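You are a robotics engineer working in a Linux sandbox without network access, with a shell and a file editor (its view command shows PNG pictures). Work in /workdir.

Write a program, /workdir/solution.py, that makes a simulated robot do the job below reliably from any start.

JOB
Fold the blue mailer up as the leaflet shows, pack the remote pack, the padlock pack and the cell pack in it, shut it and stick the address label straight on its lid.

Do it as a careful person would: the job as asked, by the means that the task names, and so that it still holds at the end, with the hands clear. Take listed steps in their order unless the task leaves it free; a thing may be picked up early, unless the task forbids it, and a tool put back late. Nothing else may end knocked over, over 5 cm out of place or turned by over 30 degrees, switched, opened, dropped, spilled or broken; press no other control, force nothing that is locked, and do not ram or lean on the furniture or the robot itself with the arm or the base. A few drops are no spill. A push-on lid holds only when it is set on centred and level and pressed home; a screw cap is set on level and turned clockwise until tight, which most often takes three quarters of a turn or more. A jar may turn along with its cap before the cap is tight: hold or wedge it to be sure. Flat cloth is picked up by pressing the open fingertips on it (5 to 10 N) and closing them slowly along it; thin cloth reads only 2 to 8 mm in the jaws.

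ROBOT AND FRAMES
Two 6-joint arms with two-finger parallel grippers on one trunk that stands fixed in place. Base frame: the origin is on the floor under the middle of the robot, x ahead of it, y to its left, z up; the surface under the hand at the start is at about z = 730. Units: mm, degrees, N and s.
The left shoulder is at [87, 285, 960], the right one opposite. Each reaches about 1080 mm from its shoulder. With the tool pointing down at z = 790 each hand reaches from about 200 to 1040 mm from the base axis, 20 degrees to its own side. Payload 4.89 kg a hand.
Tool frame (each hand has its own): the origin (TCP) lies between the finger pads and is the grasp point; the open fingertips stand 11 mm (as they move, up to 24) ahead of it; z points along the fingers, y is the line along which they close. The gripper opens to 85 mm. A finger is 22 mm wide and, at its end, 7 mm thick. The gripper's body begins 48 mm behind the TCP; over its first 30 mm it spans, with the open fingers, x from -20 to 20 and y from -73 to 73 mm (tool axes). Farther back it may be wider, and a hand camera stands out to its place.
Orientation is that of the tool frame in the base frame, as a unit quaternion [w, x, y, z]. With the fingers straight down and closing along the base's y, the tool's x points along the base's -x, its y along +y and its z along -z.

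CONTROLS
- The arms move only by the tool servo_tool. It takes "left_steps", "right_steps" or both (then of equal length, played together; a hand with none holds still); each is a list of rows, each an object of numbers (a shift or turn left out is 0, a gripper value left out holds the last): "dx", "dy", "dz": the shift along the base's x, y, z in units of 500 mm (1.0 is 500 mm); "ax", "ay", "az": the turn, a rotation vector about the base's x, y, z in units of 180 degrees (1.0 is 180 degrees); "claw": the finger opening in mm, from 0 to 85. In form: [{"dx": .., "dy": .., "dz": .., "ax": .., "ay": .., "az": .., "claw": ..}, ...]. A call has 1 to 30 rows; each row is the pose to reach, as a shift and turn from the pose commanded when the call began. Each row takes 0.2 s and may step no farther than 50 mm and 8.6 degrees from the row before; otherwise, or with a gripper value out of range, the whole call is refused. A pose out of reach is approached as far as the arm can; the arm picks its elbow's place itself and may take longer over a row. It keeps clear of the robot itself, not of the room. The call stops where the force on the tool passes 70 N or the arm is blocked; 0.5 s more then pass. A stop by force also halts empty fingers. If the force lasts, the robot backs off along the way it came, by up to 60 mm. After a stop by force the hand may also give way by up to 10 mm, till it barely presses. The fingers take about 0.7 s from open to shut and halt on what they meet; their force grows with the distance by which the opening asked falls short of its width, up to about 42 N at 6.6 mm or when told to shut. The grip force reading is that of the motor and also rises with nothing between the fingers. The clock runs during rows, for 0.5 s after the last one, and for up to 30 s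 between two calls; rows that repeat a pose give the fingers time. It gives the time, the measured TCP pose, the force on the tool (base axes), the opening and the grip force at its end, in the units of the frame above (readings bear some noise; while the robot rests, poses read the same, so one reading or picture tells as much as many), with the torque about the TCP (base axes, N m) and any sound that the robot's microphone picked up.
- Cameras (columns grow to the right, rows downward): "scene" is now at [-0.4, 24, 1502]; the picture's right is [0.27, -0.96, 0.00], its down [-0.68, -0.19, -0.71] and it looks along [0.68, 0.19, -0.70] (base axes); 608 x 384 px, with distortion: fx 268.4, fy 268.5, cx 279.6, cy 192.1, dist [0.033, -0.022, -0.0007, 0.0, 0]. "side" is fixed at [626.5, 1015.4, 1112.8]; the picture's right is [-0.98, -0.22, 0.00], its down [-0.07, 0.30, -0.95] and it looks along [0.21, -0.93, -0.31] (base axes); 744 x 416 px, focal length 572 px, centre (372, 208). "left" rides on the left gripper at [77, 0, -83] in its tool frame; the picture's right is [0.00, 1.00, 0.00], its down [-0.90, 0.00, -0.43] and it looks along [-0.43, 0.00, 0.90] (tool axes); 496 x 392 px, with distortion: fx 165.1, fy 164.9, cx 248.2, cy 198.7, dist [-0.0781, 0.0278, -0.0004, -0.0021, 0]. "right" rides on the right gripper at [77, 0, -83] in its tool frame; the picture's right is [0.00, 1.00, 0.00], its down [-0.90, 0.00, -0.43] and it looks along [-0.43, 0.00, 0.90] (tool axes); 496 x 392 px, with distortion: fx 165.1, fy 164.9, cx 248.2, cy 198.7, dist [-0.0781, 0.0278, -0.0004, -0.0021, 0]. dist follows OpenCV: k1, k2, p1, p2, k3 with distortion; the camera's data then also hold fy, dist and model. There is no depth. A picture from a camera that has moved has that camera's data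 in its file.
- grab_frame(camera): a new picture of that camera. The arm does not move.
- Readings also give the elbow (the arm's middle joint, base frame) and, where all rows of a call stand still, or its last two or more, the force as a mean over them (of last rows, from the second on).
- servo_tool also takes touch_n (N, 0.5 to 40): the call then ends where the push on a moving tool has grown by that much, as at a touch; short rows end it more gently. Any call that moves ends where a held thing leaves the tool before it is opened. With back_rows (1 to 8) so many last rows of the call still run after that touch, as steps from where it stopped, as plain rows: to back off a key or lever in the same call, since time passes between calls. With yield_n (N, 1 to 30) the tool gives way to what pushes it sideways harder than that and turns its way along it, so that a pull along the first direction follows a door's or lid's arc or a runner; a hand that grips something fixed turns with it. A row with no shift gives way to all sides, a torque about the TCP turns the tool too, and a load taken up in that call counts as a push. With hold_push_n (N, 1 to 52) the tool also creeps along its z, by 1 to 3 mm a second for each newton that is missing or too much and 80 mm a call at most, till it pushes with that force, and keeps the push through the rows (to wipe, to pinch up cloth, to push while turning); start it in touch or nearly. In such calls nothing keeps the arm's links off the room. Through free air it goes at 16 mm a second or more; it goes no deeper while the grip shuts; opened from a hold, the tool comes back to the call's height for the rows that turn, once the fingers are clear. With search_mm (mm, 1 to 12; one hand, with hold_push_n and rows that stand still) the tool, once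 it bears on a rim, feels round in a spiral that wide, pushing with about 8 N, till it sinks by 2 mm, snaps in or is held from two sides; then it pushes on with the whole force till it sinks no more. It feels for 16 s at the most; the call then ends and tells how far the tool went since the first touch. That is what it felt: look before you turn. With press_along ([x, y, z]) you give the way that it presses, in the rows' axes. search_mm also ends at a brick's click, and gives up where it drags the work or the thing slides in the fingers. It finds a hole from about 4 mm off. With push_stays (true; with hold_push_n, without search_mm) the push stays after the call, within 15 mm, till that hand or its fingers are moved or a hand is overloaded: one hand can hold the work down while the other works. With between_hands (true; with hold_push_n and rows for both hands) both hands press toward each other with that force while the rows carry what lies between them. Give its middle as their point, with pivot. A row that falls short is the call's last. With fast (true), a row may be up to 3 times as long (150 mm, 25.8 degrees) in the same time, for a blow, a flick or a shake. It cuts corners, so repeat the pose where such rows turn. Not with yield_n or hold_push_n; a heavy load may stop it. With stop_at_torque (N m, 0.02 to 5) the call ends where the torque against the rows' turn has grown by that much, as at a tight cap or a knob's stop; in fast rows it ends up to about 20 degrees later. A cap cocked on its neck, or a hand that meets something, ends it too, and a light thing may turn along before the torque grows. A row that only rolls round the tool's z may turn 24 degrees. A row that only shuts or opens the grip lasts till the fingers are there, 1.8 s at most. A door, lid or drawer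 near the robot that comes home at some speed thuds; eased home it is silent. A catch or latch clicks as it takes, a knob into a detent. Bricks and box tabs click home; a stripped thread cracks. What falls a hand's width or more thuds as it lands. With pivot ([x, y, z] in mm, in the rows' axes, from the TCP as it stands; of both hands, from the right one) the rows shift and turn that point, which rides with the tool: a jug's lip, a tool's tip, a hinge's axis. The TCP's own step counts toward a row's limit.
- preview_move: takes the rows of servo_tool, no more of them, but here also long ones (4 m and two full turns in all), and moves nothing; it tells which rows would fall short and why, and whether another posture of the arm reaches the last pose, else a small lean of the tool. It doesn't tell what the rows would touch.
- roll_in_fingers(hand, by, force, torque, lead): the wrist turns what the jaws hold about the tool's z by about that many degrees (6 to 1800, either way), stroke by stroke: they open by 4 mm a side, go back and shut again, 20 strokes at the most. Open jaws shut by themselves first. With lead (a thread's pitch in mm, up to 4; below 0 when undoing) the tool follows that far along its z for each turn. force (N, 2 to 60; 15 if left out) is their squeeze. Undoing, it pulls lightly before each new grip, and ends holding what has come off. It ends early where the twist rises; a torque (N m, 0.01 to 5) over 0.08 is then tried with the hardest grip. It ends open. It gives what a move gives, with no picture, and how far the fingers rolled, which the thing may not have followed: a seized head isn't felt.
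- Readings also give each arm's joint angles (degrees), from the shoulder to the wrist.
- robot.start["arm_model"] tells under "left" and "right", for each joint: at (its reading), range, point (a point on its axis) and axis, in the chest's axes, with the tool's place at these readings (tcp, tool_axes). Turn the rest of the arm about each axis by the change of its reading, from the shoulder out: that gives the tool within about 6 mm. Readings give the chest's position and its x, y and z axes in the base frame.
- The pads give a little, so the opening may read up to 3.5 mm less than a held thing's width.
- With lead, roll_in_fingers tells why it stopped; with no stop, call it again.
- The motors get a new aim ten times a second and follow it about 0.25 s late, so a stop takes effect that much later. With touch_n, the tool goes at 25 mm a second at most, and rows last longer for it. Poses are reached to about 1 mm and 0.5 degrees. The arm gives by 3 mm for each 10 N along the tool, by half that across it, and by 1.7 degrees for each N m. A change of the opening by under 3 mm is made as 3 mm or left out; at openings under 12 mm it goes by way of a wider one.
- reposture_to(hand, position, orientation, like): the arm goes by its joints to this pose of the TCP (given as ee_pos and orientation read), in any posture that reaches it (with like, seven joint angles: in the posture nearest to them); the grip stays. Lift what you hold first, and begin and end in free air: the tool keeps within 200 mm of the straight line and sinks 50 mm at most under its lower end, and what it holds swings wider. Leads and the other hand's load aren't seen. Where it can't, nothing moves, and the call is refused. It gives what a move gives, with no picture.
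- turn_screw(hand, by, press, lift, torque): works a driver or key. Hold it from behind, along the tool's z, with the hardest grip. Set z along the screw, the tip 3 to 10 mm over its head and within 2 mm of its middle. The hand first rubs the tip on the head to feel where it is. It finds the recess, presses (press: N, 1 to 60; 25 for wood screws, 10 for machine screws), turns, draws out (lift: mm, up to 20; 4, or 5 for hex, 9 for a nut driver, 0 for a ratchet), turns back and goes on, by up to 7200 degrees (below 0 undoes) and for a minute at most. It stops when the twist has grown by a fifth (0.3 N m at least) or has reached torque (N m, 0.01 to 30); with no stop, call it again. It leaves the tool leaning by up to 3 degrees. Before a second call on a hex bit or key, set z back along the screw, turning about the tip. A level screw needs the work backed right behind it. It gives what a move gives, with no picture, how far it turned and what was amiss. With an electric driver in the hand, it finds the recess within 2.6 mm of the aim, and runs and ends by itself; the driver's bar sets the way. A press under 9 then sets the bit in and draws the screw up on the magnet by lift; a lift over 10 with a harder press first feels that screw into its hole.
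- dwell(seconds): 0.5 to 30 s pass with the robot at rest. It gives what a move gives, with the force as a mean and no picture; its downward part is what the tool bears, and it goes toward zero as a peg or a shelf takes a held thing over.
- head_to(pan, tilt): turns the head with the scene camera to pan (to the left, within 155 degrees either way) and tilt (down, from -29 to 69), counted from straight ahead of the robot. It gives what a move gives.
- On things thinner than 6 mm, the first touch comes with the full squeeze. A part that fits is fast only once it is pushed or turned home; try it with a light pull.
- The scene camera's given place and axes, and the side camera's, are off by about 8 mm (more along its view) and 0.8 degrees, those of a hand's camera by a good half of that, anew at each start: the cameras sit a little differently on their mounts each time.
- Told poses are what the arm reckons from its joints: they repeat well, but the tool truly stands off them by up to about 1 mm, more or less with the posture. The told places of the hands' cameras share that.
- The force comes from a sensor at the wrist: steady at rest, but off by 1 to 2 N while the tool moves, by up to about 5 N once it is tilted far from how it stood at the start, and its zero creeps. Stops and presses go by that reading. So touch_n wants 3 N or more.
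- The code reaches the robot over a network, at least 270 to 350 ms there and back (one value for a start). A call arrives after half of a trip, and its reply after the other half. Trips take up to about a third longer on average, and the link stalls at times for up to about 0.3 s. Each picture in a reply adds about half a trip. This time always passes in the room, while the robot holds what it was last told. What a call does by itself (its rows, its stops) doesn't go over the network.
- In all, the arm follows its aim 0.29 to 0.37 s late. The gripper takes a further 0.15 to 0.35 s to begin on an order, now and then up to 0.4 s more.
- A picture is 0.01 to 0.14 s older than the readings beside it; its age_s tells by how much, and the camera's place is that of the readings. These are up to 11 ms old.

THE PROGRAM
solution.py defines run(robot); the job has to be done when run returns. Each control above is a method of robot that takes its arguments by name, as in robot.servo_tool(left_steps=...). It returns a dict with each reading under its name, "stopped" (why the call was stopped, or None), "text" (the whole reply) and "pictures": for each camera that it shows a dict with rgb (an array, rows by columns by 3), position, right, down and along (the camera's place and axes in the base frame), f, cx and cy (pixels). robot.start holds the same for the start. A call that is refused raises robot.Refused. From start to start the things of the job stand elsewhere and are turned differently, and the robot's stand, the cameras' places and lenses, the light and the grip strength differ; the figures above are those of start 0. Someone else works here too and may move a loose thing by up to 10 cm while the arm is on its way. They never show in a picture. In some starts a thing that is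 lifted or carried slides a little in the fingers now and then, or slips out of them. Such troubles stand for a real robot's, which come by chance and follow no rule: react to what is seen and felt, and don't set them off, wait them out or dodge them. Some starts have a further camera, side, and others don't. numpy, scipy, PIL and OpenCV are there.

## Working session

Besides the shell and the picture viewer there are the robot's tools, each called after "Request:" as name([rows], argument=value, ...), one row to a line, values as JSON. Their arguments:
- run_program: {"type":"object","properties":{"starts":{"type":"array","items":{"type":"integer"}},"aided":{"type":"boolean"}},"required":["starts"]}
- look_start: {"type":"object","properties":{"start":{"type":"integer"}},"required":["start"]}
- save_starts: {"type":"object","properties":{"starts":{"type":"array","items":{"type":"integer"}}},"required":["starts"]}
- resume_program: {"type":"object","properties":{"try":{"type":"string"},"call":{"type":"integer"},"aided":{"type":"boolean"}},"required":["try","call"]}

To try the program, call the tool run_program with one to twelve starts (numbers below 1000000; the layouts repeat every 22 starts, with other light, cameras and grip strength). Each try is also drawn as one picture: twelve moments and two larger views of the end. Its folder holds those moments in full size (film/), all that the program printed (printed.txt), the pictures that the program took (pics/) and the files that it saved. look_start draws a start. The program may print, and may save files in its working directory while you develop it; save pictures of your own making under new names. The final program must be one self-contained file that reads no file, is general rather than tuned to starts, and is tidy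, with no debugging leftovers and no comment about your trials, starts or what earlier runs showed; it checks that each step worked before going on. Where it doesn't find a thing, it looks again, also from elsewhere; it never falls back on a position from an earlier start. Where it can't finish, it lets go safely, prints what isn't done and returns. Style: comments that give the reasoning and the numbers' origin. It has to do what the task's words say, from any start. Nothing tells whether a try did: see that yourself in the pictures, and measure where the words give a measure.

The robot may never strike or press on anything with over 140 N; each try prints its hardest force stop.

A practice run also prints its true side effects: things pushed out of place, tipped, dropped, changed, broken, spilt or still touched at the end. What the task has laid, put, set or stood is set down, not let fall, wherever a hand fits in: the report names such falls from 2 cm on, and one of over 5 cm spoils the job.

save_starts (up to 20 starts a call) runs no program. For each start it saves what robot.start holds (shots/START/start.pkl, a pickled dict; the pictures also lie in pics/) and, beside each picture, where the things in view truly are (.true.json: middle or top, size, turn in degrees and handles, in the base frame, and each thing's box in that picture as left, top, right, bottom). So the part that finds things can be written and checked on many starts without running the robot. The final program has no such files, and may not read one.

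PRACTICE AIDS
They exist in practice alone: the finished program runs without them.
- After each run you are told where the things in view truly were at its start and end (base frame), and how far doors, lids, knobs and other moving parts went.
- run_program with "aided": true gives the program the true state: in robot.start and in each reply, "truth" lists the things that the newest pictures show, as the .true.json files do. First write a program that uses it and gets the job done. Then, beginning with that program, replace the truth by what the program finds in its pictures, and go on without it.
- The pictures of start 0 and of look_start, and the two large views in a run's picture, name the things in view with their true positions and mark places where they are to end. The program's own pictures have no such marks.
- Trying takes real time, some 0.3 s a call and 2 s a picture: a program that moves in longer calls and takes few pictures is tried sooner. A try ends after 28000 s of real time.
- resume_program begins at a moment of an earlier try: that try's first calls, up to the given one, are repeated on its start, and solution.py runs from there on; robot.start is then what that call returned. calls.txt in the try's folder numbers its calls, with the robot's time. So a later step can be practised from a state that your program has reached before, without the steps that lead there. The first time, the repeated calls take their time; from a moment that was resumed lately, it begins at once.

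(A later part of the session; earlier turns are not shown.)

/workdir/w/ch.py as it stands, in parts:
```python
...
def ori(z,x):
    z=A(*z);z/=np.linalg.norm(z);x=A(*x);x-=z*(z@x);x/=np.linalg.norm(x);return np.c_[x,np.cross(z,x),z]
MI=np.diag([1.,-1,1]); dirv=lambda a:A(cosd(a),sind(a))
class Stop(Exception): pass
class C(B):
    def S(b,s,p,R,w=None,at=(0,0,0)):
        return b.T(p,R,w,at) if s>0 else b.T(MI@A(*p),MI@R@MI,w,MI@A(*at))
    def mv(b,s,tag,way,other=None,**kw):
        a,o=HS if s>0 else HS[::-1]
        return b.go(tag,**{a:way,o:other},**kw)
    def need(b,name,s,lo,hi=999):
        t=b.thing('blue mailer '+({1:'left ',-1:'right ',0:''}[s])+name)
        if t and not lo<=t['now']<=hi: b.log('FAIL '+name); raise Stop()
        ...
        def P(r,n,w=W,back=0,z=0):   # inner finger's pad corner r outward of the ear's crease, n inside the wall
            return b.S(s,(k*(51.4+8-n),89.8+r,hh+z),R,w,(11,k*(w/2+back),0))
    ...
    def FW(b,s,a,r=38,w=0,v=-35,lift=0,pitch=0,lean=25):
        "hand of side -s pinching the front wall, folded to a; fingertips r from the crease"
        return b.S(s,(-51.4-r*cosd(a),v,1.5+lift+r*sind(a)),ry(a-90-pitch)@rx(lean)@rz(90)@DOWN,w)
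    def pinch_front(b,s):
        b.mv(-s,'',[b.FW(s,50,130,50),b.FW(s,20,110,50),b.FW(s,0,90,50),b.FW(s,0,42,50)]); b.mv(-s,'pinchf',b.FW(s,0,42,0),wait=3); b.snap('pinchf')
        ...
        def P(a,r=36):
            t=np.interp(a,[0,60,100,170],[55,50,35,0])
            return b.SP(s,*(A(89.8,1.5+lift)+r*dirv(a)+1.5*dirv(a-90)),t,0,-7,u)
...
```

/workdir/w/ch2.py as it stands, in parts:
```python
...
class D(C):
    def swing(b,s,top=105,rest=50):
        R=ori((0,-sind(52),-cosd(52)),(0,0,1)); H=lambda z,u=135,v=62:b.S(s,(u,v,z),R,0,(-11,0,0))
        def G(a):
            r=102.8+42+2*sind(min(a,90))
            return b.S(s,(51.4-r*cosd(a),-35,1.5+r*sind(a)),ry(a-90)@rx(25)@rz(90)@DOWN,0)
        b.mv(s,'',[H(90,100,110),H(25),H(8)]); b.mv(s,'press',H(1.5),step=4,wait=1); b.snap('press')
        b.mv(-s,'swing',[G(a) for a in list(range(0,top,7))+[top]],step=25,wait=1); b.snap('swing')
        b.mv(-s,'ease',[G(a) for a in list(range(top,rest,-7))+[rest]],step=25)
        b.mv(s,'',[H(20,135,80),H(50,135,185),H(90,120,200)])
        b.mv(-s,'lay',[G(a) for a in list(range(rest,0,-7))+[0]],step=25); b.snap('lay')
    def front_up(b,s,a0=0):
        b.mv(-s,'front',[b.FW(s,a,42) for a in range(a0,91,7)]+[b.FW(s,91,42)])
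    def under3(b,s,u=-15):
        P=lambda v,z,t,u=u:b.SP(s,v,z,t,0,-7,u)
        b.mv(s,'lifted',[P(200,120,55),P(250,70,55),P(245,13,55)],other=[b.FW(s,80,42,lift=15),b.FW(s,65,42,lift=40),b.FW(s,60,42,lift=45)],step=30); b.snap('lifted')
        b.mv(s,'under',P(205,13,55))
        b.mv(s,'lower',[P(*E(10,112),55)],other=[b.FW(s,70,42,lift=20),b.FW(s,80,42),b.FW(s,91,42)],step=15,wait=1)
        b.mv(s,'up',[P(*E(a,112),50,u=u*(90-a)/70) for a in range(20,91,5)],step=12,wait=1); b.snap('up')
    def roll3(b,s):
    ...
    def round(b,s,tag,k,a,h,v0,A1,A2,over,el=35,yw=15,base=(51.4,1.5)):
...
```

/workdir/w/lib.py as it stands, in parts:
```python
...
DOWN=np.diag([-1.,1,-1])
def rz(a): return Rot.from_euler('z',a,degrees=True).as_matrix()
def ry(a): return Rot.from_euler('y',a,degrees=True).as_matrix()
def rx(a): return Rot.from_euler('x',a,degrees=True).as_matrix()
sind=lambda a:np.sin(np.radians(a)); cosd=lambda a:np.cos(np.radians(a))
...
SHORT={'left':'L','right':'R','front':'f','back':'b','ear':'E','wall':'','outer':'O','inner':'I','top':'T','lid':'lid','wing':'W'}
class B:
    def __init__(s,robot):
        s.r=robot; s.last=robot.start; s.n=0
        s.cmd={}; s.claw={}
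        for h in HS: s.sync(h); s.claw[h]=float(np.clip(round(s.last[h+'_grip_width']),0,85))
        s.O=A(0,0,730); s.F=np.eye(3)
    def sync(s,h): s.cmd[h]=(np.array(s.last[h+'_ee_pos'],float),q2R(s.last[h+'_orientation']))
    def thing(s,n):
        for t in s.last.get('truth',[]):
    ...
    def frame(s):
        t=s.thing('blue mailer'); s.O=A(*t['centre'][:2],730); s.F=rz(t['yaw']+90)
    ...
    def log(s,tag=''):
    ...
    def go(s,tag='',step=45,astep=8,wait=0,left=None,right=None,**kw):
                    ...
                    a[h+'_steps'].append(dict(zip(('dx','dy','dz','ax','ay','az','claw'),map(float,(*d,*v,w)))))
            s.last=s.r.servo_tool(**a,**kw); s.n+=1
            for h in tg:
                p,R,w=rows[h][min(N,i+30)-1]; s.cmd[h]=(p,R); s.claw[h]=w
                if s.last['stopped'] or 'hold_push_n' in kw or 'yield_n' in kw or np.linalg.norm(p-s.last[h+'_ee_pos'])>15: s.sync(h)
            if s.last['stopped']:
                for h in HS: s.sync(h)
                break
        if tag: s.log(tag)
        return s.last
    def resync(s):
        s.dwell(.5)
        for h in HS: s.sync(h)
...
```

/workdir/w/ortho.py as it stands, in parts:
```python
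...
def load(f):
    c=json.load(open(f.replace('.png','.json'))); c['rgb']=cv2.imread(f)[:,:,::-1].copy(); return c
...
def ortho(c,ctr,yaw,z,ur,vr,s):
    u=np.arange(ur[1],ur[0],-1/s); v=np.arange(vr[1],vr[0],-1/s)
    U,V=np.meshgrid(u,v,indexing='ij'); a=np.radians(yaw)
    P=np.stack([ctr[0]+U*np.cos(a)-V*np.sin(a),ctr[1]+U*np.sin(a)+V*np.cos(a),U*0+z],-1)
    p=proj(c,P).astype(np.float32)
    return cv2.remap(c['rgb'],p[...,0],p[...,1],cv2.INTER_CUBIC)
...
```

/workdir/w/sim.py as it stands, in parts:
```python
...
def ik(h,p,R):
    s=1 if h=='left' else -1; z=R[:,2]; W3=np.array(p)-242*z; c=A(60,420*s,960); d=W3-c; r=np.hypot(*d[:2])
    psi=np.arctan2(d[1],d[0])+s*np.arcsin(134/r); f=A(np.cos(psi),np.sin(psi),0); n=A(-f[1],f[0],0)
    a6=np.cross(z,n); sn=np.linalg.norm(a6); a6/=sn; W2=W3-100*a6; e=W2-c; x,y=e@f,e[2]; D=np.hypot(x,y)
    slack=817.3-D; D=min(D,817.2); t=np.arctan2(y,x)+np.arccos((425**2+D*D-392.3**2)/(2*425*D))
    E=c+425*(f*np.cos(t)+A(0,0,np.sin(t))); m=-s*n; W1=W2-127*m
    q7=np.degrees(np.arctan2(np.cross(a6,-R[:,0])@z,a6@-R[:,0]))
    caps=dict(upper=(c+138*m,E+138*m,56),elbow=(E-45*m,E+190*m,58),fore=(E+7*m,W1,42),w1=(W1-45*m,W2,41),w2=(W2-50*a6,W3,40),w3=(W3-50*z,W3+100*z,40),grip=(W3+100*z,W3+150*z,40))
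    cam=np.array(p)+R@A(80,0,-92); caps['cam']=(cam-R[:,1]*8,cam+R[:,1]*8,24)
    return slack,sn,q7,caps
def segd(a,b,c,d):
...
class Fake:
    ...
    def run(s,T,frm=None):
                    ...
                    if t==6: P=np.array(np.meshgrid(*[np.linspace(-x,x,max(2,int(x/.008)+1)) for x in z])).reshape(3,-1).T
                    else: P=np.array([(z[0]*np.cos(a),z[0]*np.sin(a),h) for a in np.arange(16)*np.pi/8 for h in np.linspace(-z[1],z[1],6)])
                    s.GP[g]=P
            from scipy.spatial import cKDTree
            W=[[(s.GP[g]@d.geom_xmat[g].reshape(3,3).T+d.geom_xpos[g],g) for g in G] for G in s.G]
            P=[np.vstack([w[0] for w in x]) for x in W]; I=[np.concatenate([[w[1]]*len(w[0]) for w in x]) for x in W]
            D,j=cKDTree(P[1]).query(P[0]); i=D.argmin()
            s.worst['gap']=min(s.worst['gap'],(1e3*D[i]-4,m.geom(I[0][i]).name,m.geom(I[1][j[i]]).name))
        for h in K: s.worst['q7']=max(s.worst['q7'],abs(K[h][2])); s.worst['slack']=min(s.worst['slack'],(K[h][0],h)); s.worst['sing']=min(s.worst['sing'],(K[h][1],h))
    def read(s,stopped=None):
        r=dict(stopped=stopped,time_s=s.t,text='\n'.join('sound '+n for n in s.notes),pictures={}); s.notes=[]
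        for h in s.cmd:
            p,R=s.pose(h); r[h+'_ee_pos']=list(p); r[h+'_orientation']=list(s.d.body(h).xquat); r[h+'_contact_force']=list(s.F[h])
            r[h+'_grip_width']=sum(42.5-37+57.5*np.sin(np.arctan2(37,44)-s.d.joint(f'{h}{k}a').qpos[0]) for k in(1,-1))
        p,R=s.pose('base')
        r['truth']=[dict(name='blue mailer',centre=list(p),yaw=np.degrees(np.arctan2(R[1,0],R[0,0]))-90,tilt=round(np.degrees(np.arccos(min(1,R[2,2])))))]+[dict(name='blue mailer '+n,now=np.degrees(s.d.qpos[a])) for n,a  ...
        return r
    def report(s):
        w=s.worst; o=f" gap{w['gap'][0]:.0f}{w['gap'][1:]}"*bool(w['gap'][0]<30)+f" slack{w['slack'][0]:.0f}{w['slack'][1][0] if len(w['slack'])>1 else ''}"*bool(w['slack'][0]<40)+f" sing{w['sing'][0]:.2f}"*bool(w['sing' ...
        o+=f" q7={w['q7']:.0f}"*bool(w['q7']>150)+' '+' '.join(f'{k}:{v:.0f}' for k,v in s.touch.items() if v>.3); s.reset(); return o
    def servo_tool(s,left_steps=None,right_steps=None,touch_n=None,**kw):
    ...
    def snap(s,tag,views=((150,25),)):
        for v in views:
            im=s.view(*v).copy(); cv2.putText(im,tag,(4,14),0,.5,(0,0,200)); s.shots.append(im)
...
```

View /workdir/w/m.jpg

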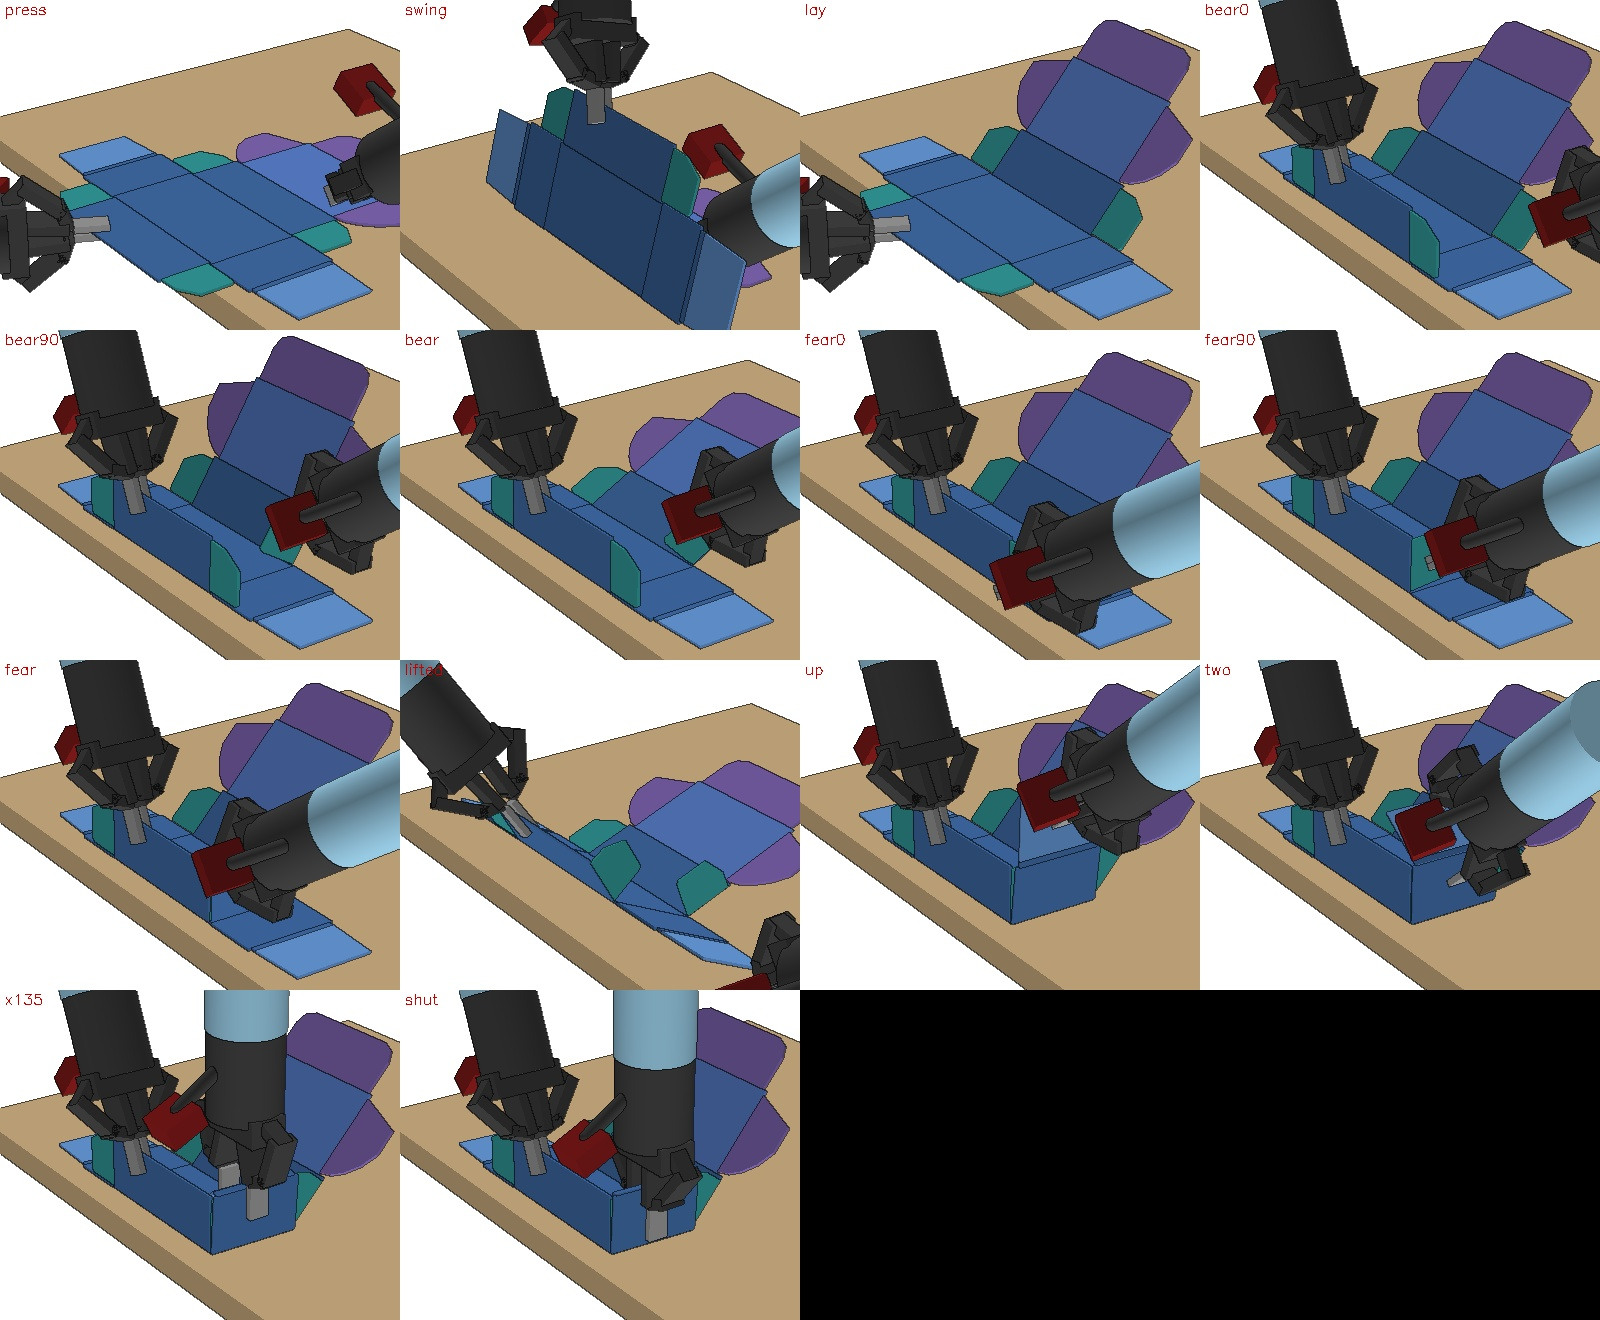

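```bash
cd /workdir/w; python3 - <<'E'
from ortho import *
ims=[]
for n in (0,1,2,4,5,9,12,14,16,17,20,21):
    c=load(f'../shots/{n}/pics/000_scene.png'); s=.55
    im=ortho(c,(0,0),0,730,(540,1140),(-160,660),s)[...,::-1].copy()
    for x in (600,650,700,1100): cv2.line(im,(0,int((1140-x)*s)),(20,int((1140-x)*s)),(0,0,255)); cv2.putText(im,str(x),(22,int((1140-x)*s)+3),0,.35,(0,0,255))
    for y in (0,500,550,600): cv2.line(im,(int((660-y)*s),320),(int((660-y)*s),330),(0,0,255))
    cv2.putText(im,str(n),(400,20),0,.6,(0,0,255)); ims.append(im)
cv2.imwrite('m.jpg',np.vstack([np.hstack(ims[i:i+4]) for i in range(0,12,4)]))
E
```

```text
(no output)
```

View /workdir/w/m.jpg

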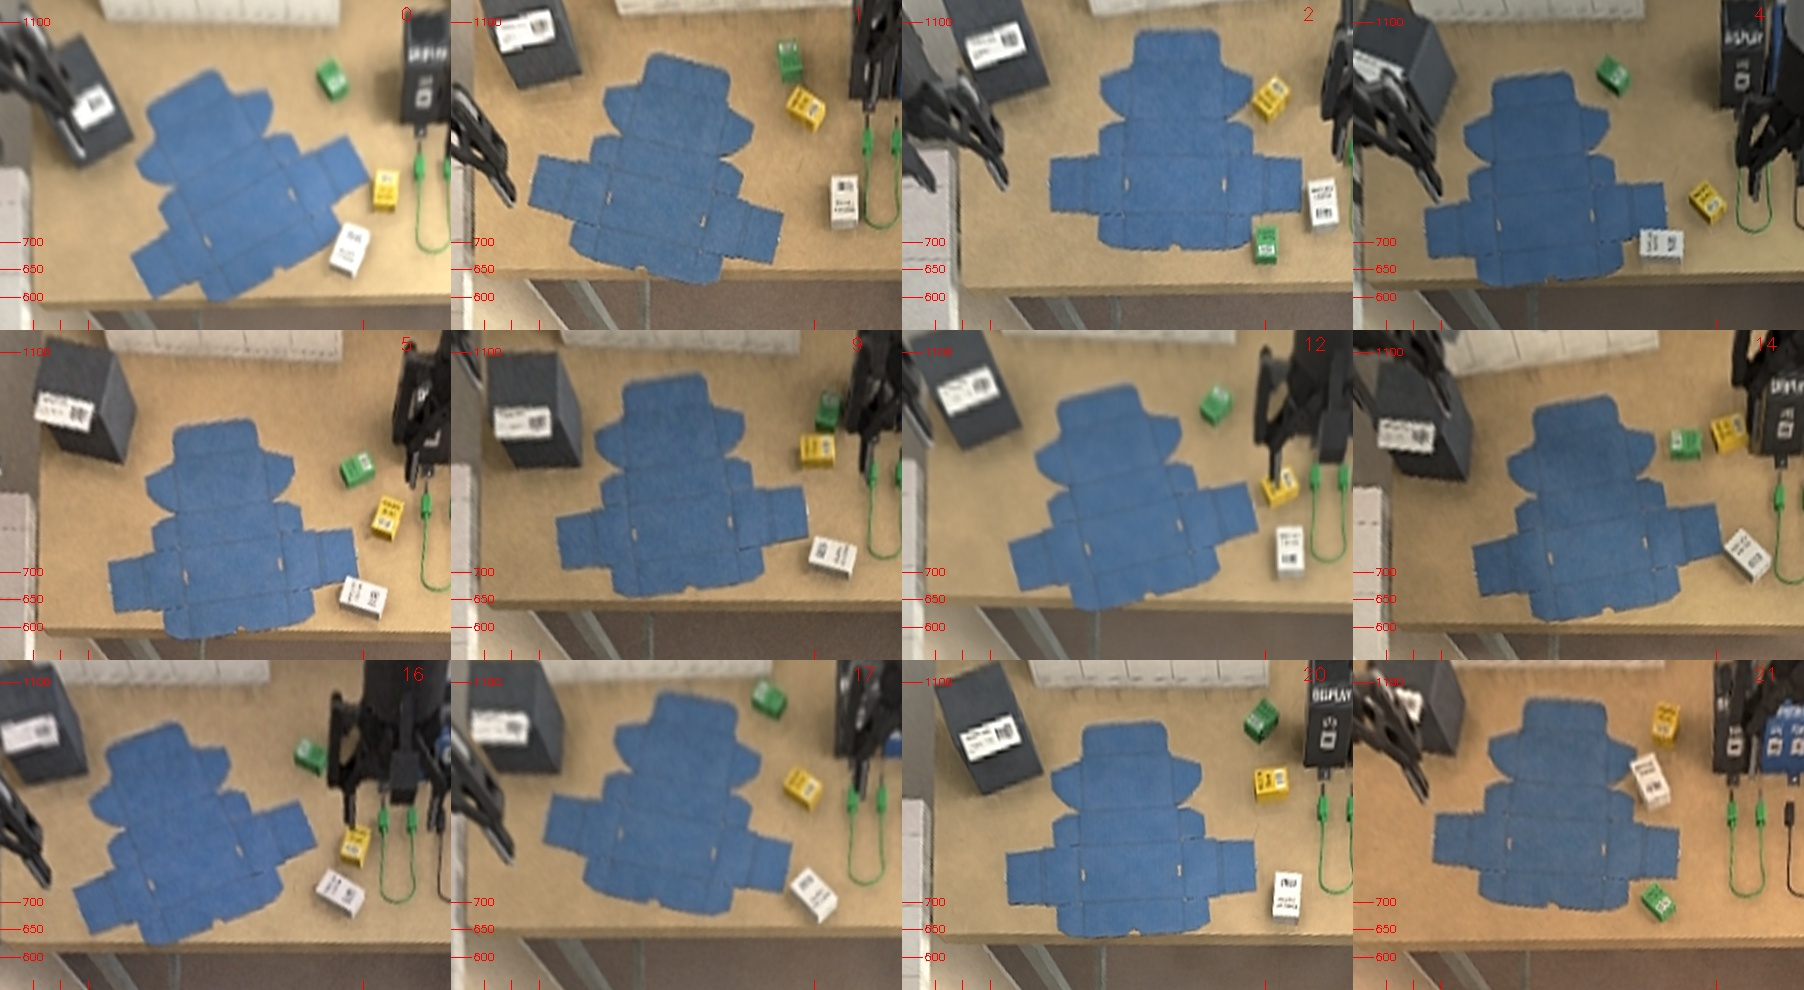

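```bash
cd /workdir; cat > solution.py <<'E'
import sys; sys.path.insert(0,'/workdir/w')
from ch2 import *
def run(robot):
    b=D(robot); b.frame(); T=b.T; s=-1
    try:
        p=b.tip('right'); b.go('clear',right=T((p[0],p[1]-60,110),rx(35)@rz(90)@DOWN,0)); b.resync(); b.frame()
        b.go(right=T((90,-200,120),rx(45)@DOWN,0))
        b.pinch_front(s); b.swing(s); b.need('back wall',0,30); b.front_up(s)
        b.round(s,'bear',1,54,30,89.8,34,28,12); b.need('back ear',s,75)
        b.round(s,'fear',-1,90,30,89.8,34,28,2); b.need('front ear',s,75)
        b.under3(s); b.roll3(s)
    except Stop: pass
E
```

```text
(no output)
```

Request:
resume_program(try="010_start2", call=4, aided=true)

```text
start 2: the program ran to its end; ended at 51 s after 16 calls; force stops 0; side effects: none; picture: runs/020_start2/film.png
truly, at the start (base frame, mm): blue mailer middle [773.0, 171.0, 731.0], turned -91.0 degrees; remote pack middle [723.0, -89.0, 739.0], turned -84.0 degrees; blue mailer inside top [777.0, 171.0, 733.0], turned -91.0 degrees; padlock pack middle [910.0, -1.0, 738.0], turned 45.0 degrees; cell pack middle [658.0, 10.0, 738.0], turned -90.0 degrees; address label middle [926.0, 446.0, 806.0], turned -72.0 degrees; blue mailer left front ear middle [694.0, 285.0, 731.0], turned to -0.0 degrees (shut 90.0, open 0.0); green lead middle [727.0, -170.0, 734.0]; blue mailer left inner wall middle [777.0, 365.0, 731.0], turned to -0.0 degrees (shut 90.0, open 0.0); blue mailer left wall top middle [776.0, 331.0, 731.0], turned to -0.0 degrees (shut 90.0, open 0.0); blue mailer left outer wall middle [776.0, 296.0, 731.0], turned to -0.0 degrees (shut 90.0, open 0.0); blue mailer right front ear middle [689.0, 60.0, 731.0], turned to -0.0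 degrees (shut 90.0, open 0.0); blue mailer front wall middle [690.0, 173.0, 731.0], turned to 0.0 degrees (shut 90.0, open 0.0); black lead middle [726.0, -275.0, 734.0]; blue mailer right inner wall middle [769.0, -23.0, 731.0], turned to -0.0 degrees (shut 90.0, open 0.0); blue mailer right wall top middle [770.0, 11.0, 731.0], turned to -0.0 degrees (shut 90.0, open 0.0)
truly, at the end (base frame, mm): blue mailer middle [685.0, 200.0, 732.0], turned -92.0 degrees; remote pack middle [723.0, -89.0, 739.0], turned -84.0 degrees; blue mailer inside top [689.0, 200.0, 733.0], turned -92.0 degrees; padlock pack middle [910.0, -1.0, 738.0], turned 45.0 degrees; cell pack middle [606.0, 13.0, 738.0], turned -89.0 degrees; address label middle [926.0, 446.0, 806.0], turned -72.0 degrees; blue mailer front wall middle [603.0, 203.0, 732.0], turned to 0.0 degrees (shut 90.0, open 0.0); blue mailer left front ear middle [607.0, 315.0, 732.0], turned to 0.0 degrees (shut 90.0, open 0.0); blue mailer right inner wall middle [680.0, 7.0, 732.0], turned to 0.0 degrees (shut 90.0, open 0.0); blue mailer right wall top middle [681.0, 41.0, 732.0], turned to -0.0 degrees (shut 90.0, open 0.0); blue mailer right outer wall middle [682.0, 76.0, 732.0], turned to -0.0 degrees (shut 90.0, open 0.0); blue mailer right back ear middle [764.0, 86.0, 732.0], turned to -0.0 degrees (shut 90.0, open 0.0); blue mailer left outer wall middle [689.0, 325.0, 732.0], turned to 0.0 degrees (shut 90.0, open 0.0); blue mailer right lid wing middle [847.0, 91.0, 732.0], turned to 0.0 degrees (shut 90.0, open 0.0); blue mailer right front ear middle [601.0, 90.0, 732.0], turned to 0.0 degrees (shut 90.0, open 0.0); blue mailer left wall top middle [690.0, 360.0, 732.0], turned to -0.0 degrees (shut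 90.0, open 0.0)
truly, parts that move: blue mailer left front ear turns from 90 (shut) to 0 (open) degrees: -0 at the start, -0 to -0 on the way, 0 at the end; blue mailer left inner wall turns from 90 (shut) to 0 (open) degrees: -0 at the start, -0 to -0 on the way, -0 at the end; blue mailer left wall top turns from 90 (shut) to 0 (open) degrees: -0 at the start, -0 to -0 on the way, -0 at the end; blue mailer left outer wall turns from 90 (shut) to 0 (open) degrees: -0 at the start, -0 to -0 on the way, 0 at the end; blue mailer right front ear turns from 90 (shut) to 0 (open) degrees: -0 at the start, -0 to -0 on the way, 0 at the end; blue mailer front wall turns from 90 (shut) to 0 (open) degrees: 0 at the start, 0 to 0 on the way, 0 at the end; blue mailer right inner wall turns from 90 (shut) to 0 (open) degrees: -0 at the start, -0 to -0 on the way, 0 at the end; blue mailer right wall top turns from 90 (shut) to 0 (open) degrees: -0 at the start, -0 to -0 on the way, -0 at the end
```

```bash
/workdir/w/lg
```

```text
/workdir/runs/020_start2
#1 clear L(-175,42,100)F(-1,-3,0)w0 R(65,-88,104)F(0,0,-1)w0 M(-2,-1,2)y-1 
#5 pinchf L(-146,34,46)F(-1,-4,0)w0 R(89,-199,120)F(0,0,-1)w0 |left hand out of reach, approached as far as the arm can: row 1 (row 1: joint 4 at its end (1 is at the shoulder); short by 16.0 mm and 6.0 degrees) M(0,0,2)y-1 
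#7 press L(-146,34,46)F(-1,-4,0)w0 R(135,-55,11)F(-1,-1,3)w0 M(0,0,2)y-1 
#8 swing L(-143,34,45)F(-2,-4,-1)w0 R(135,-55,11)F(0,-1,3)w0 |left hand out of reach, approached as far as the arm can: row 1 (row 1: joint 4 at its end (1 is at the shoulder); short by 16.0 mm and 6.0 degrees) M(0,0,2)y-1 
#9 ease L(-43,35,114)F(-1,-3,0)w0 R(135,-55,11)F(0,0,3)w0 M(0,0,2)y-1 
#11 lay L(-87,36,42)F(-1,-5,0)w0 R(120,-193,98)F(0,0,-1)w0 |left hand out of reach, approached as far as the arm can: row 6 (row 6: joint 4 at its end (1 is at the shoulder); short by 3.0 mm and 1.0 degrees) M(0,0,2)y-2 
#12 front L(-87,35,41)F(-1,-5,0)w0 R(120,-193,98)F(0,0,0)w0 |left hand out of reach, approached as far as the arm can: row 1 (row 1: joint 4 at its end (1 is at the shoulder); short by 15.0 mm and 5.0 degrees) M(0,0,2)y-2 
#14 bear90 L(-87,35,41)F(-1,-4,0)w0 R(46,-91,42)F(0,0,0)w0 M(-1,1,2)y-2 
#15 bear L(-87,35,41)F(-1,-4,0)w0 R(66,-59,27)F(0,0,0)w0 M(-1,1,2)y-2 
#16 bearoff L(-87,35,41)F(-1,-5,0)w0 R(40,-160,72)F(0,1,-1)w0 M(-1,1,2)y-2 
#16 FAIL back ear L(-87,35,41)F(-1,-5,0)w0 R(40,-160,72)F(0,1,-1)w0 M(-1,1,2)y-2 
```

```bash
cd /workdir/w; python3 - <<'E'
import pickle,numpy as np
s=pickle.load(open('../shots/2/start.pkl','rb'))
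for h in ('left','right'):
    print(h)
    m=s['arm_model'][h]
    for k,v in m.items():
        if isinstance(v,list) and isinstance(v[0],dict):
            for j in v: print('  ',j)
        else: print(k,v)
print(s.keys())
E
tail -5 ../runs/020_start2/calls.txt | cut -c1-200
```

```text
left
at [-12.53, 2.84, 0.0, 113.97, 116.8, 90.0, -12.51]
range [[-170.0, 170.0], [-95.0, 112.0], [0.0, 0.0], [2.0, 164.0], [-66.0, 273.0], [-170.0, 170.0], [-175.0, 175.0]]
point [[60.0, 420.0, 0.0], [89.9, 285.3, 0.0], [89.9, 285.3, 0.0], [82.1, 417.7, 424.5], [423.6, 493.7, 247.7], [451.2, 369.7, 247.7], [548.8, 391.4, 147.7]]
axis [[0.0, 0.0, -1.0], [-0.217, 0.9762, 0.0], [0.0, 0.0, 0.0], [-0.217, 0.9762, 0.0], [0.217, -0.9762, 0.0], [0.9762, 0.217, -0.0002], [0.0001, 0.0, 1.0]]
slides [False, False, False, False, False, False, False]
tcp [548.7, 391.4, 5.6]
tool_axes [[-1.0, -0.0005, 0.0001], [-0.0005, 1.0, 0.0], [-0.0001, 0.0, -1.0]]
right
at [18.38, 12.62, 0.0, 98.24, 110.85, 90.06, 18.41]
range [[-170.0, 170.0], [-95.0, 112.0], [0.0, 0.0], [2.0, 164.0], [-66.0, 273.0], [-170.0, 170.0], [-175.0, 175.0]]
point [[60.0, -420.0, 0.0], [16.5, -289.0, 0.0], [16.5, -289.0, 0.0], [145.9, -384.1, 414.7], [493.5, -268.6, 275.2], [453.5, -148.0, 275.2], [548.4, -116.6, 175.2]]
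axis [[0.0, 0.0, 1.0], [-0.3154, 0.949, 0.0], [0.0, 0.0, 0.0], [-0.3154, 0.949, 0.0], [0.3154, -0.949, 0.0], [-0.949, -0.3154, 0.0002], [0.0002, -0.001, -1.0]]
slides [False, False, False, False, False, False, False]
tcp [548.4, -116.7, 33.1]
tool_axes [[-1.0, 0.0005, -0.0002], [0.0005, 1.0, -0.001], [0.0002, -0.001, -1.0]]
dict_keys(['stopped', 'text', 'time_s', 'left_ee_pos', 'left_orientation', 'left_contact_force', 'left_ft_torque', 'left_grip_width', 'left_grip_force', 'left_joint angles', 'left_elbow', 'right_ee_pos', 'right_orientation', 'right_contact_force', 'right_ft_torque', 'right_grip_width', 'right_grip_force', 'right_joint angles', 'right_elbow', 'chest position', 'chest axes', 'head pan, tilt', 'pictures', 'arm_model'])
16 39.2 s servo_tool
17 43.0 s servo_tool
18 46.0 s servo_tool
19 48.4 s servo_tool
20 50.5 s servo_tool
```

```bash
cd /workdir/w; python3 - <<'E'
s=open('sim.py').read()
s=s.replace("    caps=dict(upper","    q4=180-np.degrees(np.arccos((425**2+392.3**2-D*D)/(2*425*392.3))); q5=90-np.degrees(t)+q4+np.degrees(np.arctan2(a6[2],a6@f))\n    caps=dict(upper")
s=s.replace("return slack,sn,q7,caps","return slack,sn,q7,caps,q5")
s=s.replace("'q7':0}","'q7':0,'q5':0}").replace("for h in K: s.worst['q7']","for h in K: s.worst['q5']=max(s.worst['q5'],K[h][4]); s.worst['q7']")
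s=s.replace("""o+=f" q7={w['q7']:.0f}"*bool(w['q7']>150)""","""o+=f" q5={w['q5']:.0f}"*bool(w['q5']>258)+f" q7={w['q7']:.0f}"*bool(w['q7']>150)""")
open('sim.py','w').write(s)
s=open('ch2.py').read()
s=s.replace("    def swing(b,s","""    def pinch_front(b,s,a=10):
        b.mv(-s,'',[b.FW(s,50,130,50),b.FW(s,25,110,50),b.FW(s,a,90,50),b.FW(s,a,42,50)]); b.mv(-s,'pinchf',b.FW(s,a,42,0),wait=3); b.snap('pinchf')
    def swing(b,s""")
s=s.replace("""            r=102.8+42+2*sind(min(a,90))
            return b.S(s,(51.4-r*cosd(a),-35,1.5+r*sind(a)),ry(a-90)@rx(25)@rz(90)@DOWN,0)""","""            r=102.8+2*sind(min(a,90)); c=a+np.interp(a,[0,60],[10,0])
            return b.S(s,(51.4-r*cosd(a)-42*cosd(c),-35,1.5+r*sind(a)+42*sind(c)),ry(c-90)@rx(25)@rz(90)@DOWN,0)""")
s=s.replace("def front_up(b,s,a0=0)","def front_up(b,s,a0=14)").replace("H(1.5),step","H(0),step")
open('ch2.py','w').write(s)
s=open('lib.py').read()
s=s.replace("        if tag: s.log(tag)\n        return s.last","        if 'out of reach' in s.last['text']: s.log('SHORT '+tag); raise Stop()\n        if tag: s.log(tag)\n        return s.last").replace("class B:","class Stop(Exception): pass\nclass B:")
open('lib.py','w').write(s)
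s=open('ch.py').read().replace("class Stop(Exception): pass\n",""); open('ch.py','w').write(s)
E
cat > t3.py <<'E'
from ch2 import *; from sim import *
import sys
for x,y in((690,200),(685,290),(740,300)):
    r=Fake(x=x,y=y,edge=x-80); b=D(r); b.frame(); s=-1; b.snap=lambda *a,**k:None
    b.pinch_front(s); b.swing(s); b.front_up(s)
E
python3 t3.py | cut -c1-200
```

```text
#2 pinchf L(-93,35,9)F(0,0,1)w3 R(-130,-300,259)F(0,0,0)w85 M(1,0,2)y-0 f=9 q5=291 frontwall~Lpad:11
#4 press L(-93,35,9)F(0,0,1)w3 R(135,-56,12)F(0,3,15)w-0 M(1,0,2)y-0 f=9 q5=283 frontwall~Lpad:10 lid~Rpad:4
#5 swing L(89,35,144)F(-1,-3,2)w3 R(135,-56,12)F(1,0,14)w-0 M(65,0,53)y179 t104 b=103 f=2 q5=283 frontwall~Lpad:8 lid~Rpad:4
#6 ease L(-41,34,114)F(1,-2,-1)w3 R(135,-56,12)F(-1,1,14)w-0 M(19,-1,42)y0 t49 b=48 f=2 frontwall~Lpad:7 lid~Rpad:4
#8 lay L(-93,35,9)F(0,0,1)w3 R(120,-193,99)F(0,0,0)w0 M(1,0,2)y0 b=49 f=9 q5=283 frontwall~Lpad:10
#9 front L(-50,35,44)F(1,0,2)w3 R(120,-193,99)F(0,0,0)w0 M(1,0,2)y-0 b=49 f=90 q5=278 frontwall~Lpad:12
#2 pinchf L(-93,35,9)F(0,0,1)w3 R(-125,-390,259)F(0,0,0)w85 M(1,0,2)y-0 f=9 q5=290 frontwall~Lpad:11
#4 press L(-93,35,9)F(0,0,1)w3 R(135,-56,12)F(0,3,15)w-0 M(1,0,2)y-0 f=9 slack31r q5=282 frontwall~Lpad:10 lid~Rpad:4
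#5 swing L(89,35,144)F(-1,-3,2)w3 R(135,-56,12)F(1,0,14)w-0 M(65,0,53)y179 t104 b=103 f=2 slack31r q5=282 frontwall~Lpad:9 lid~Rpad:4
#6 ease L(-41,34,114)F(1,-2,-1)w3 R(135,-56,12)F(0,1,14)w-0 M(19,-1,42)y0 t49 b=48 f=2 slack31r frontwall~Lpad:6 lid~Rpad:4
#8 lay L(-93,35,9)F(0,0,1)w3 R(120,-193,99)F(0,0,0)w0 M(1,0,2)y0 b=49 f=9 q5=282 frontwall~Lpad:10
#9 front L(-50,35,44)F(0,0,2)w3 R(120,-193,99)F(0,0,0)w0 M(1,0,2)y-0 b=49 f=90 q5=276 frontwall~Lpad:12
#2 pinchf L(-93,35,9)F(0,0,1)w3 R(-180,-400,259)F(0,0,0)w85 M(1,0,2)y-0 f=9 q5=279 frontwall~Lpad:10
#4 press L(-93,35,9)F(0,0,1)w3 R(135,-56,12)F(0,3,15)w-0 M(1,0,2)y-0 f=9 slack-21r q5=272 frontwall~Lpad:10 lid~Rpad:4
#5 swing L(89,35,144)F(-1,-3,2)w3 R(135,-56,12)F(1,0,14)w-0 M(65,0,53)y179 t104 b=103 f=2 slack-21r q5=272 frontwall~Lpad:10 lid~Rpad:4
#6 ease L(-41,34,114)F(1,-2,-1)w3 R(135,-56,12)F(0,1,14)w-0 M(19,-1,42)y0 t49 b=48 f=2 slack-21r frontwall~Lpad:6 lid~Rpad:4
#8 lay L(-93,35,9)F(0,0,1)w3 R(120,-193,99)F(0,0,0)w0 M(1,0,2)y0 b=49 f=9 slack-10r q5=272 frontwall~Lpad:10
#9 front L(-50,35,44)F(1,0,2)w3 R(120,-193,99)F(0,0,0)w0 M(1,0,2)y-0 b=49 f=90 q5=267 frontwall~Lpad:12
```

```bash
cd /workdir/w; python3 - <<'E'
from ch2 import *; from sim import ik
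class R0: start={h+k:v for h in HS for k,v in(('_ee_pos',[0,0,0]),('_orientation',[0,0,1,0]),('_grip_width',85))}
b=D(R0); 
b.O=A(685,200,730); a=16; p,R,w=b.S(-1,(51.4-144.8*cosd(a),-35,1.5+144.8*sind(a)),ry(a-90)@rx(25)@rz(90)@DOWN,0); print('check',ik('left',p,R)[4])
for O in((685,160),(685,230),(685,280),(735,230),(735,320)):
  b.O=A(*O,730); print(O)
  for lean in(0,25,35,45,55):
    o=f' lean{lean}:'
    for a in(0,10,15,20,25,30):
        k=[ik('left',*b.FW(-1,a,r,w,lean=lean)[:2]) for r,w in((42,0),(75,50))]; o+=f" a{a}:{k[0][4]:.0f}/{k[1][4]:.0f} s{k[0][1]:.2f} q7 {k[0][2]:.0f};"
    print(o)
E
```

```text
check 273.7876966944552
(685, 160)
 lean0: a0:285/289 s0.95 q7 90; a10:275/279 s0.96 q7 87; a15:269/273 s0.96 q7 85; a20:263/266 s0.96 q7 84; a25:255/258 s0.97 q7 83; a30:247/249 s0.97 q7 82;
 lean25: a0:291/296 s0.87 q7 90; a10:282/287 s0.87 q7 91; a15:276/281 s0.87 q7 91; a20:270/274 s0.88 q7 92; a25:262/267 s0.88 q7 92; a30:254/258 s0.88 q7 92;
 lean35: a0:289/295 s0.69 q7 90; a10:279/284 s0.69 q7 93; a15:273/278 s0.70 q7 94; a20:266/271 s0.70 q7 95; a25:259/263 s0.71 q7 96; a30:251/254 s0.72 q7 97;
 lean45: a0:285/291 s0.47 q7 90; a10:273/278 s0.48 q7 96; a15:266/271 s0.49 q7 99; a20:259/263 s0.50 q7 101; a25:251/254 s0.52 q7 103; a30:243/245 s0.54 q7 104;
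 lean55: a0:280/285 s0.26 q7 90; a10:263/266 s0.28 q7 102; a15:254/257 s0.29 q7 107; a20:245/248 s0.31 q7 111; a25:237/239 s0.33 q7 114; a30:228/229 s0.36 q7 116;
(685, 230)
 lean0: a0:292/297 s1.00 q7 90; a10:283/288 s1.00 q7 89; a15:277/282 s1.00 q7 89; a20:270/275 s1.00 q7 89; a25:263/267 s1.00 q7 88; a30:254/257 s1.00 q7 88;
 lean25: a0:295/300 s0.72 q7 90; a10:284/290 s0.73 q7 94; a15:278/283 s0.74 q7 96; a20:270/276 s0.75 q7 98; a25:262/267 s0.76 q7 99; a30:254/257 s0.78 q7 101;
 lean35: a0:291/296 s0.50 q7 90; a10:278/283 s0.52 q7 98; a15:270/275 s0.53 q7 101; a20:262/267 s0.55 q7 104; a25:254/257 s0.58 q7 107; a30:245/248 s0.60 q7 108;
 lean45: a0:285/291 s0.29 q7 90; a10:266/269 s0.31 q7 105; a15:257/259 s0.33 q7 111; a20:248/250 s0.36 q7 116; a25:239/240 s0.39 q7 119; a30:229/230 s0.43 q7 121;
 lean55: a0:279/284 s0.09 q7 90; a10:239/231 s0.13 q7 131; a15:226/220 s0.17 q7 139; a20:217/212 s0.21 q7 142; a25:208/204 s0.25 q7 143; a30:200/197 s0.29 q7 143;
(685, 280)
 lean0: a0:296/301 s0.99 q7 90; a10:287/293 s0.99 q7 91; a15:281/287 s0.99 q7 92; a20:275/280 s1.00 q7 92; a25:267/272 s1.00 q7 92; a30:258/262 s1.00 q7 93;
 lean25: a0:295/301 s0.59 q7 90; a10:283/288 s0.60 q7 98; a15:276/281 s0.62 q7 101; a20:268/272 s0.64 q7 104; a25:259/263 s0.67 q7 106; a30:250/253 s0.70 q7 108;
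 lean35: a0:290/296 s0.36 q7 90; a10:273/276 s0.39 q7 104; a15:264/267 s0.41 q7 110; a20:255/258 s0.45 q7 114; a25:246/248 s0.48 q7 117; a30:236/237 s0.52 q7 119;
 lean45: a0:284/289 s0.16 q7 90; a10:253/250 s0.20 q7 121; a15:242/238 s0.24 q7 129; a20:231/228 s0.28 q7 133; a25:222/219 s0.33 q7 136; a30:213/211 s0.38 q7 136;
 lean55: a0:85/89 s0.02 q7 -90; a10:178/155 s0.10 q7 -173; a15:180/165 s0.15 q7 179; a20:179/169 s0.20 q7 174; a25:177/169 s0.25 q7 169; a30:173/167 s0.29 q7 165;
(735, 230)
 lean0: a0:284/289 s1.00 q7 90; a10:275/279 s1.00 q7 89; a15:269/273 s1.00 q7 89; a20:262/266 s1.00 q7 89; a25:255/258 s1.00 q7 89; a30:246/249 s1.00 q7 88;
 lean25: a0:286/291 s0.76 q7 90; a10:275/280 s0.76 q7 94; a15:269/273 s0.77 q7 95; a20:261/266 s0.78 q7 97; a25:254/257 s0.79 q7 98; a30:245/248 s0.80 q7 99;
 lean35: a0:282/287 s0.56 q7 90; a10:270/274 s0.57 q7 96; a15:262/267 s0.58 q7 99; a20:255/259 s0.59 q7 102; a25:247/250 s0.61 q7 104; a30:238/240 s0.63 q7 105;
 lean45: a0:277/282 s0.35 q7 90; a10:261/264 s0.36 q7 101; a15:252/255 s0.38 q7 106; a20:243/246 s0.40 q7 110; a25:234/236 s0.43 q7 113; a30:225/227 s0.46 q7 115;
 lean55: a0:271/276 s0.15 q7 90; a10:243/243 s0.18 q7 116; a15:231/230 s0.20 q7 124; a20:221/220 s0.24 q7 129; a25:211/210 s0.27 q7 132; a30:202/201 s0.31 q7 133;
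(735, 320)
 lean0: a0:289/295 s0.97 q7 90; a10:280/285 s0.98 q7 92; a15:274/279 s0.98 q7 93; a20:267/272 s0.98 q7 94; a25:259/263 s0.98 q7 95; a30:250/254 s0.99 q7 96;
 lean25: a0:286/291 s0.56 q7 90; a10:272/276 s0.58 q7 99; a15:264/268 s0.59 q7 103; a20:256/260 s0.62 q7 106; a25:247/250 s0.64 q7 108; a30:238/240 s0.67 q7 110;
 lean35: a0:281/286 s0.35 q7 90; a10:262/265 s0.37 q7 105; a15:252/255 s0.40 q7 111; a20:243/245 s0.43 q7 116; a25:234/234 s0.47 q7 119; a30:224/224 s0.51 q7 121;
 lean45: a0:274/279 s0.15 q7 90; a10:242/238 s0.19 q7 122; a15:229/225 s0.23 q7 131; a20:219/215 s0.28 q7 135; a25:209/206 s0.32 q7 138; a30:201/198 s0.37 q7 139;
 lean55: a0:76/80 s0.03 q7 -90; a10:163/145 s0.11 q7 -169; a15:167/154 s0.15 q7 -178; a20:167/158 s0.20 q7 176; a25:165/158 s0.25 q7 171; a30:162/157 s0.29 q7 167;
```

```bash
cd /workdir/w; python3 - <<'E'
s=open('ch2.py').read()
i=s.index('    def pinch_front'); j=s.index('    def swing')
s=s[:i]+'''    def pinch_front(b,s,a=26):
        R=ry(a-90)@rx(25)@rz(90)@DOWN; P=lambda u,z,w:b.S(s,(u,-35,z),R,w)
        b.mv(-s,'',[P(-135,90,50),P(-132,24,50),P(-120,12,50),P(-93.4,3,50)]); b.mv(-s,'fork',[P(-93.4,3,w) for w in(35,18)],wait=2)
        b.mv(-s,'pinchf',[P(-93.4,12,18),P(-93.4,20,18),P(-93.4,20,0)],wait=3); b.mv(-s,'nom',b.FW(s,a,42)); b.snap('pinchf')
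'''+s[j:]
s=s.replace("c=a+np.interp(a,[0,60],[10,0])","c=a+np.interp(a,[0,70],[26,0])").replace("def front_up(b,s,a0=14)","def front_up(b,s,a0=28)")
s=s.replace("R=ori((0,-sind(52),-cosd(52)),(0,0,1)); H=lambda z,u=135,v=62","R=ori((.12,-sind(52),-cosd(52)),(0,0,1)); H=lambda z,u=132,v=66")
open('ch2.py','w').write(s)
E
sed -i 's/((690,200),(685,290),(740,300))/((685,240),(740,240))/' t3.py; python3 t3.py | cut -c1-200
```

```text
#2 fork L(-93,35,3)F(0,0,0)w18 R(-125,-340,259)F(0,0,0)w85 M(1,0,2)y-0 t1  q5=268 
#3 pinchf L(-93,35,20)F(0,0,2)w3 R(-125,-340,259)F(0,0,0)w85 M(0,0,2)y-0 f=24 q5=262 frontwall~Lpad:13
#4 nom L(-89,35,20)F(0,0,2)w3 R(-125,-340,259)F(0,0,0)w85 M(4,0,2)y-0 f=24 q5=260 frontwall~Lpad:13
#6 press L(-89,35,20)F(0,0,2)w3 R(133,-60,12)F(0,2,15)w-0 M(4,0,2)y-0 f=24 q5=260 frontwall~Lpad:13 lid~Rpad:4
#7 swing L(89,35,145)F(-4,-1,8)w4 R(133,-60,12)F(4,0,14)w-0 M(65,0,52)y179 t99 RO=-15 b=99 f=10 q5=260 frontwall~Lpad:20 lid~Rpad:10 Routerwall~Rcpl:6
#8 ease L(-38,35,117)F(1,-2,0)w3 R(133,-60,12)F(0,1,14)w-0 M(21,-1,41)y0 t47 RO=-2 b=45 f=10 lid=2 frontwall~Lpad:18 lid~Rpad:10 Routerwall~Rcpl:5
#10 lay L(-89,35,20)F(0,0,2)w3 R(121,-193,99)F(0,0,0)w0 M(2,-1,2)y-0 b=46 f=25 q5=260 frontwall~Lpad:13
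#11 front L(-50,35,45)F(2,0,6)w3 R(121,-193,99)F(0,0,0)w0 M(1,0,2)y-0 b=46 f=90 frontwall~Lpad:14
#2 fork L(-93,35,3)F(0,0,0)w18 R(-180,-340,259)F(0,0,0)w85 M(1,0,2)y-0 t1  
#3 pinchf L(-93,35,20)F(0,0,1)w3 R(-180,-340,259)F(0,0,0)w85 M(0,0,2)y-0 f=24 frontwall~Lpad:13
#4 nom L(-89,35,20)F(0,0,2)w3 R(-180,-340,259)F(0,0,0)w85 M(4,0,2)y-0 f=24 frontwall~Lpad:13
#6 press L(-89,35,20)F(0,0,2)w3 R(133,-60,12)F(0,2,15)w-0 M(4,0,2)y-0 f=24 slack32r frontwall~Lpad:13 lid~Rpad:4
#7 swing L(89,35,145)F(-4,-1,8)w4 R(133,-60,12)F(4,0,14)w-0 M(65,0,52)y179 t99 RO=-15 b=99 f=10 slack32r frontwall~Lpad:20 lid~Rpad:9 Routerwall~Rcpl:6
#8 ease L(-38,35,117)F(1,-2,0)w3 R(133,-60,12)F(0,1,14)w-0 M(21,-1,41)y0 t47 RO=-2 b=45 f=10 lid=2 slack32r frontwall~Lpad:18 lid~Rpad:9 Routerwall~Rcpl:5
#10 lay L(-89,35,20)F(0,0,2)w3 R(121,-193,99)F(0,0,0)w0 M(2,-1,2)y-0 b=46 f=25 slack39r frontwall~Lpad:12
#11 front L(-50,35,45)F(2,0,6)w3 R(121,-193,99)F(0,0,0)w0 M(1,0,2)y-0 b=46 f=90 frontwall~Lpad:14
```

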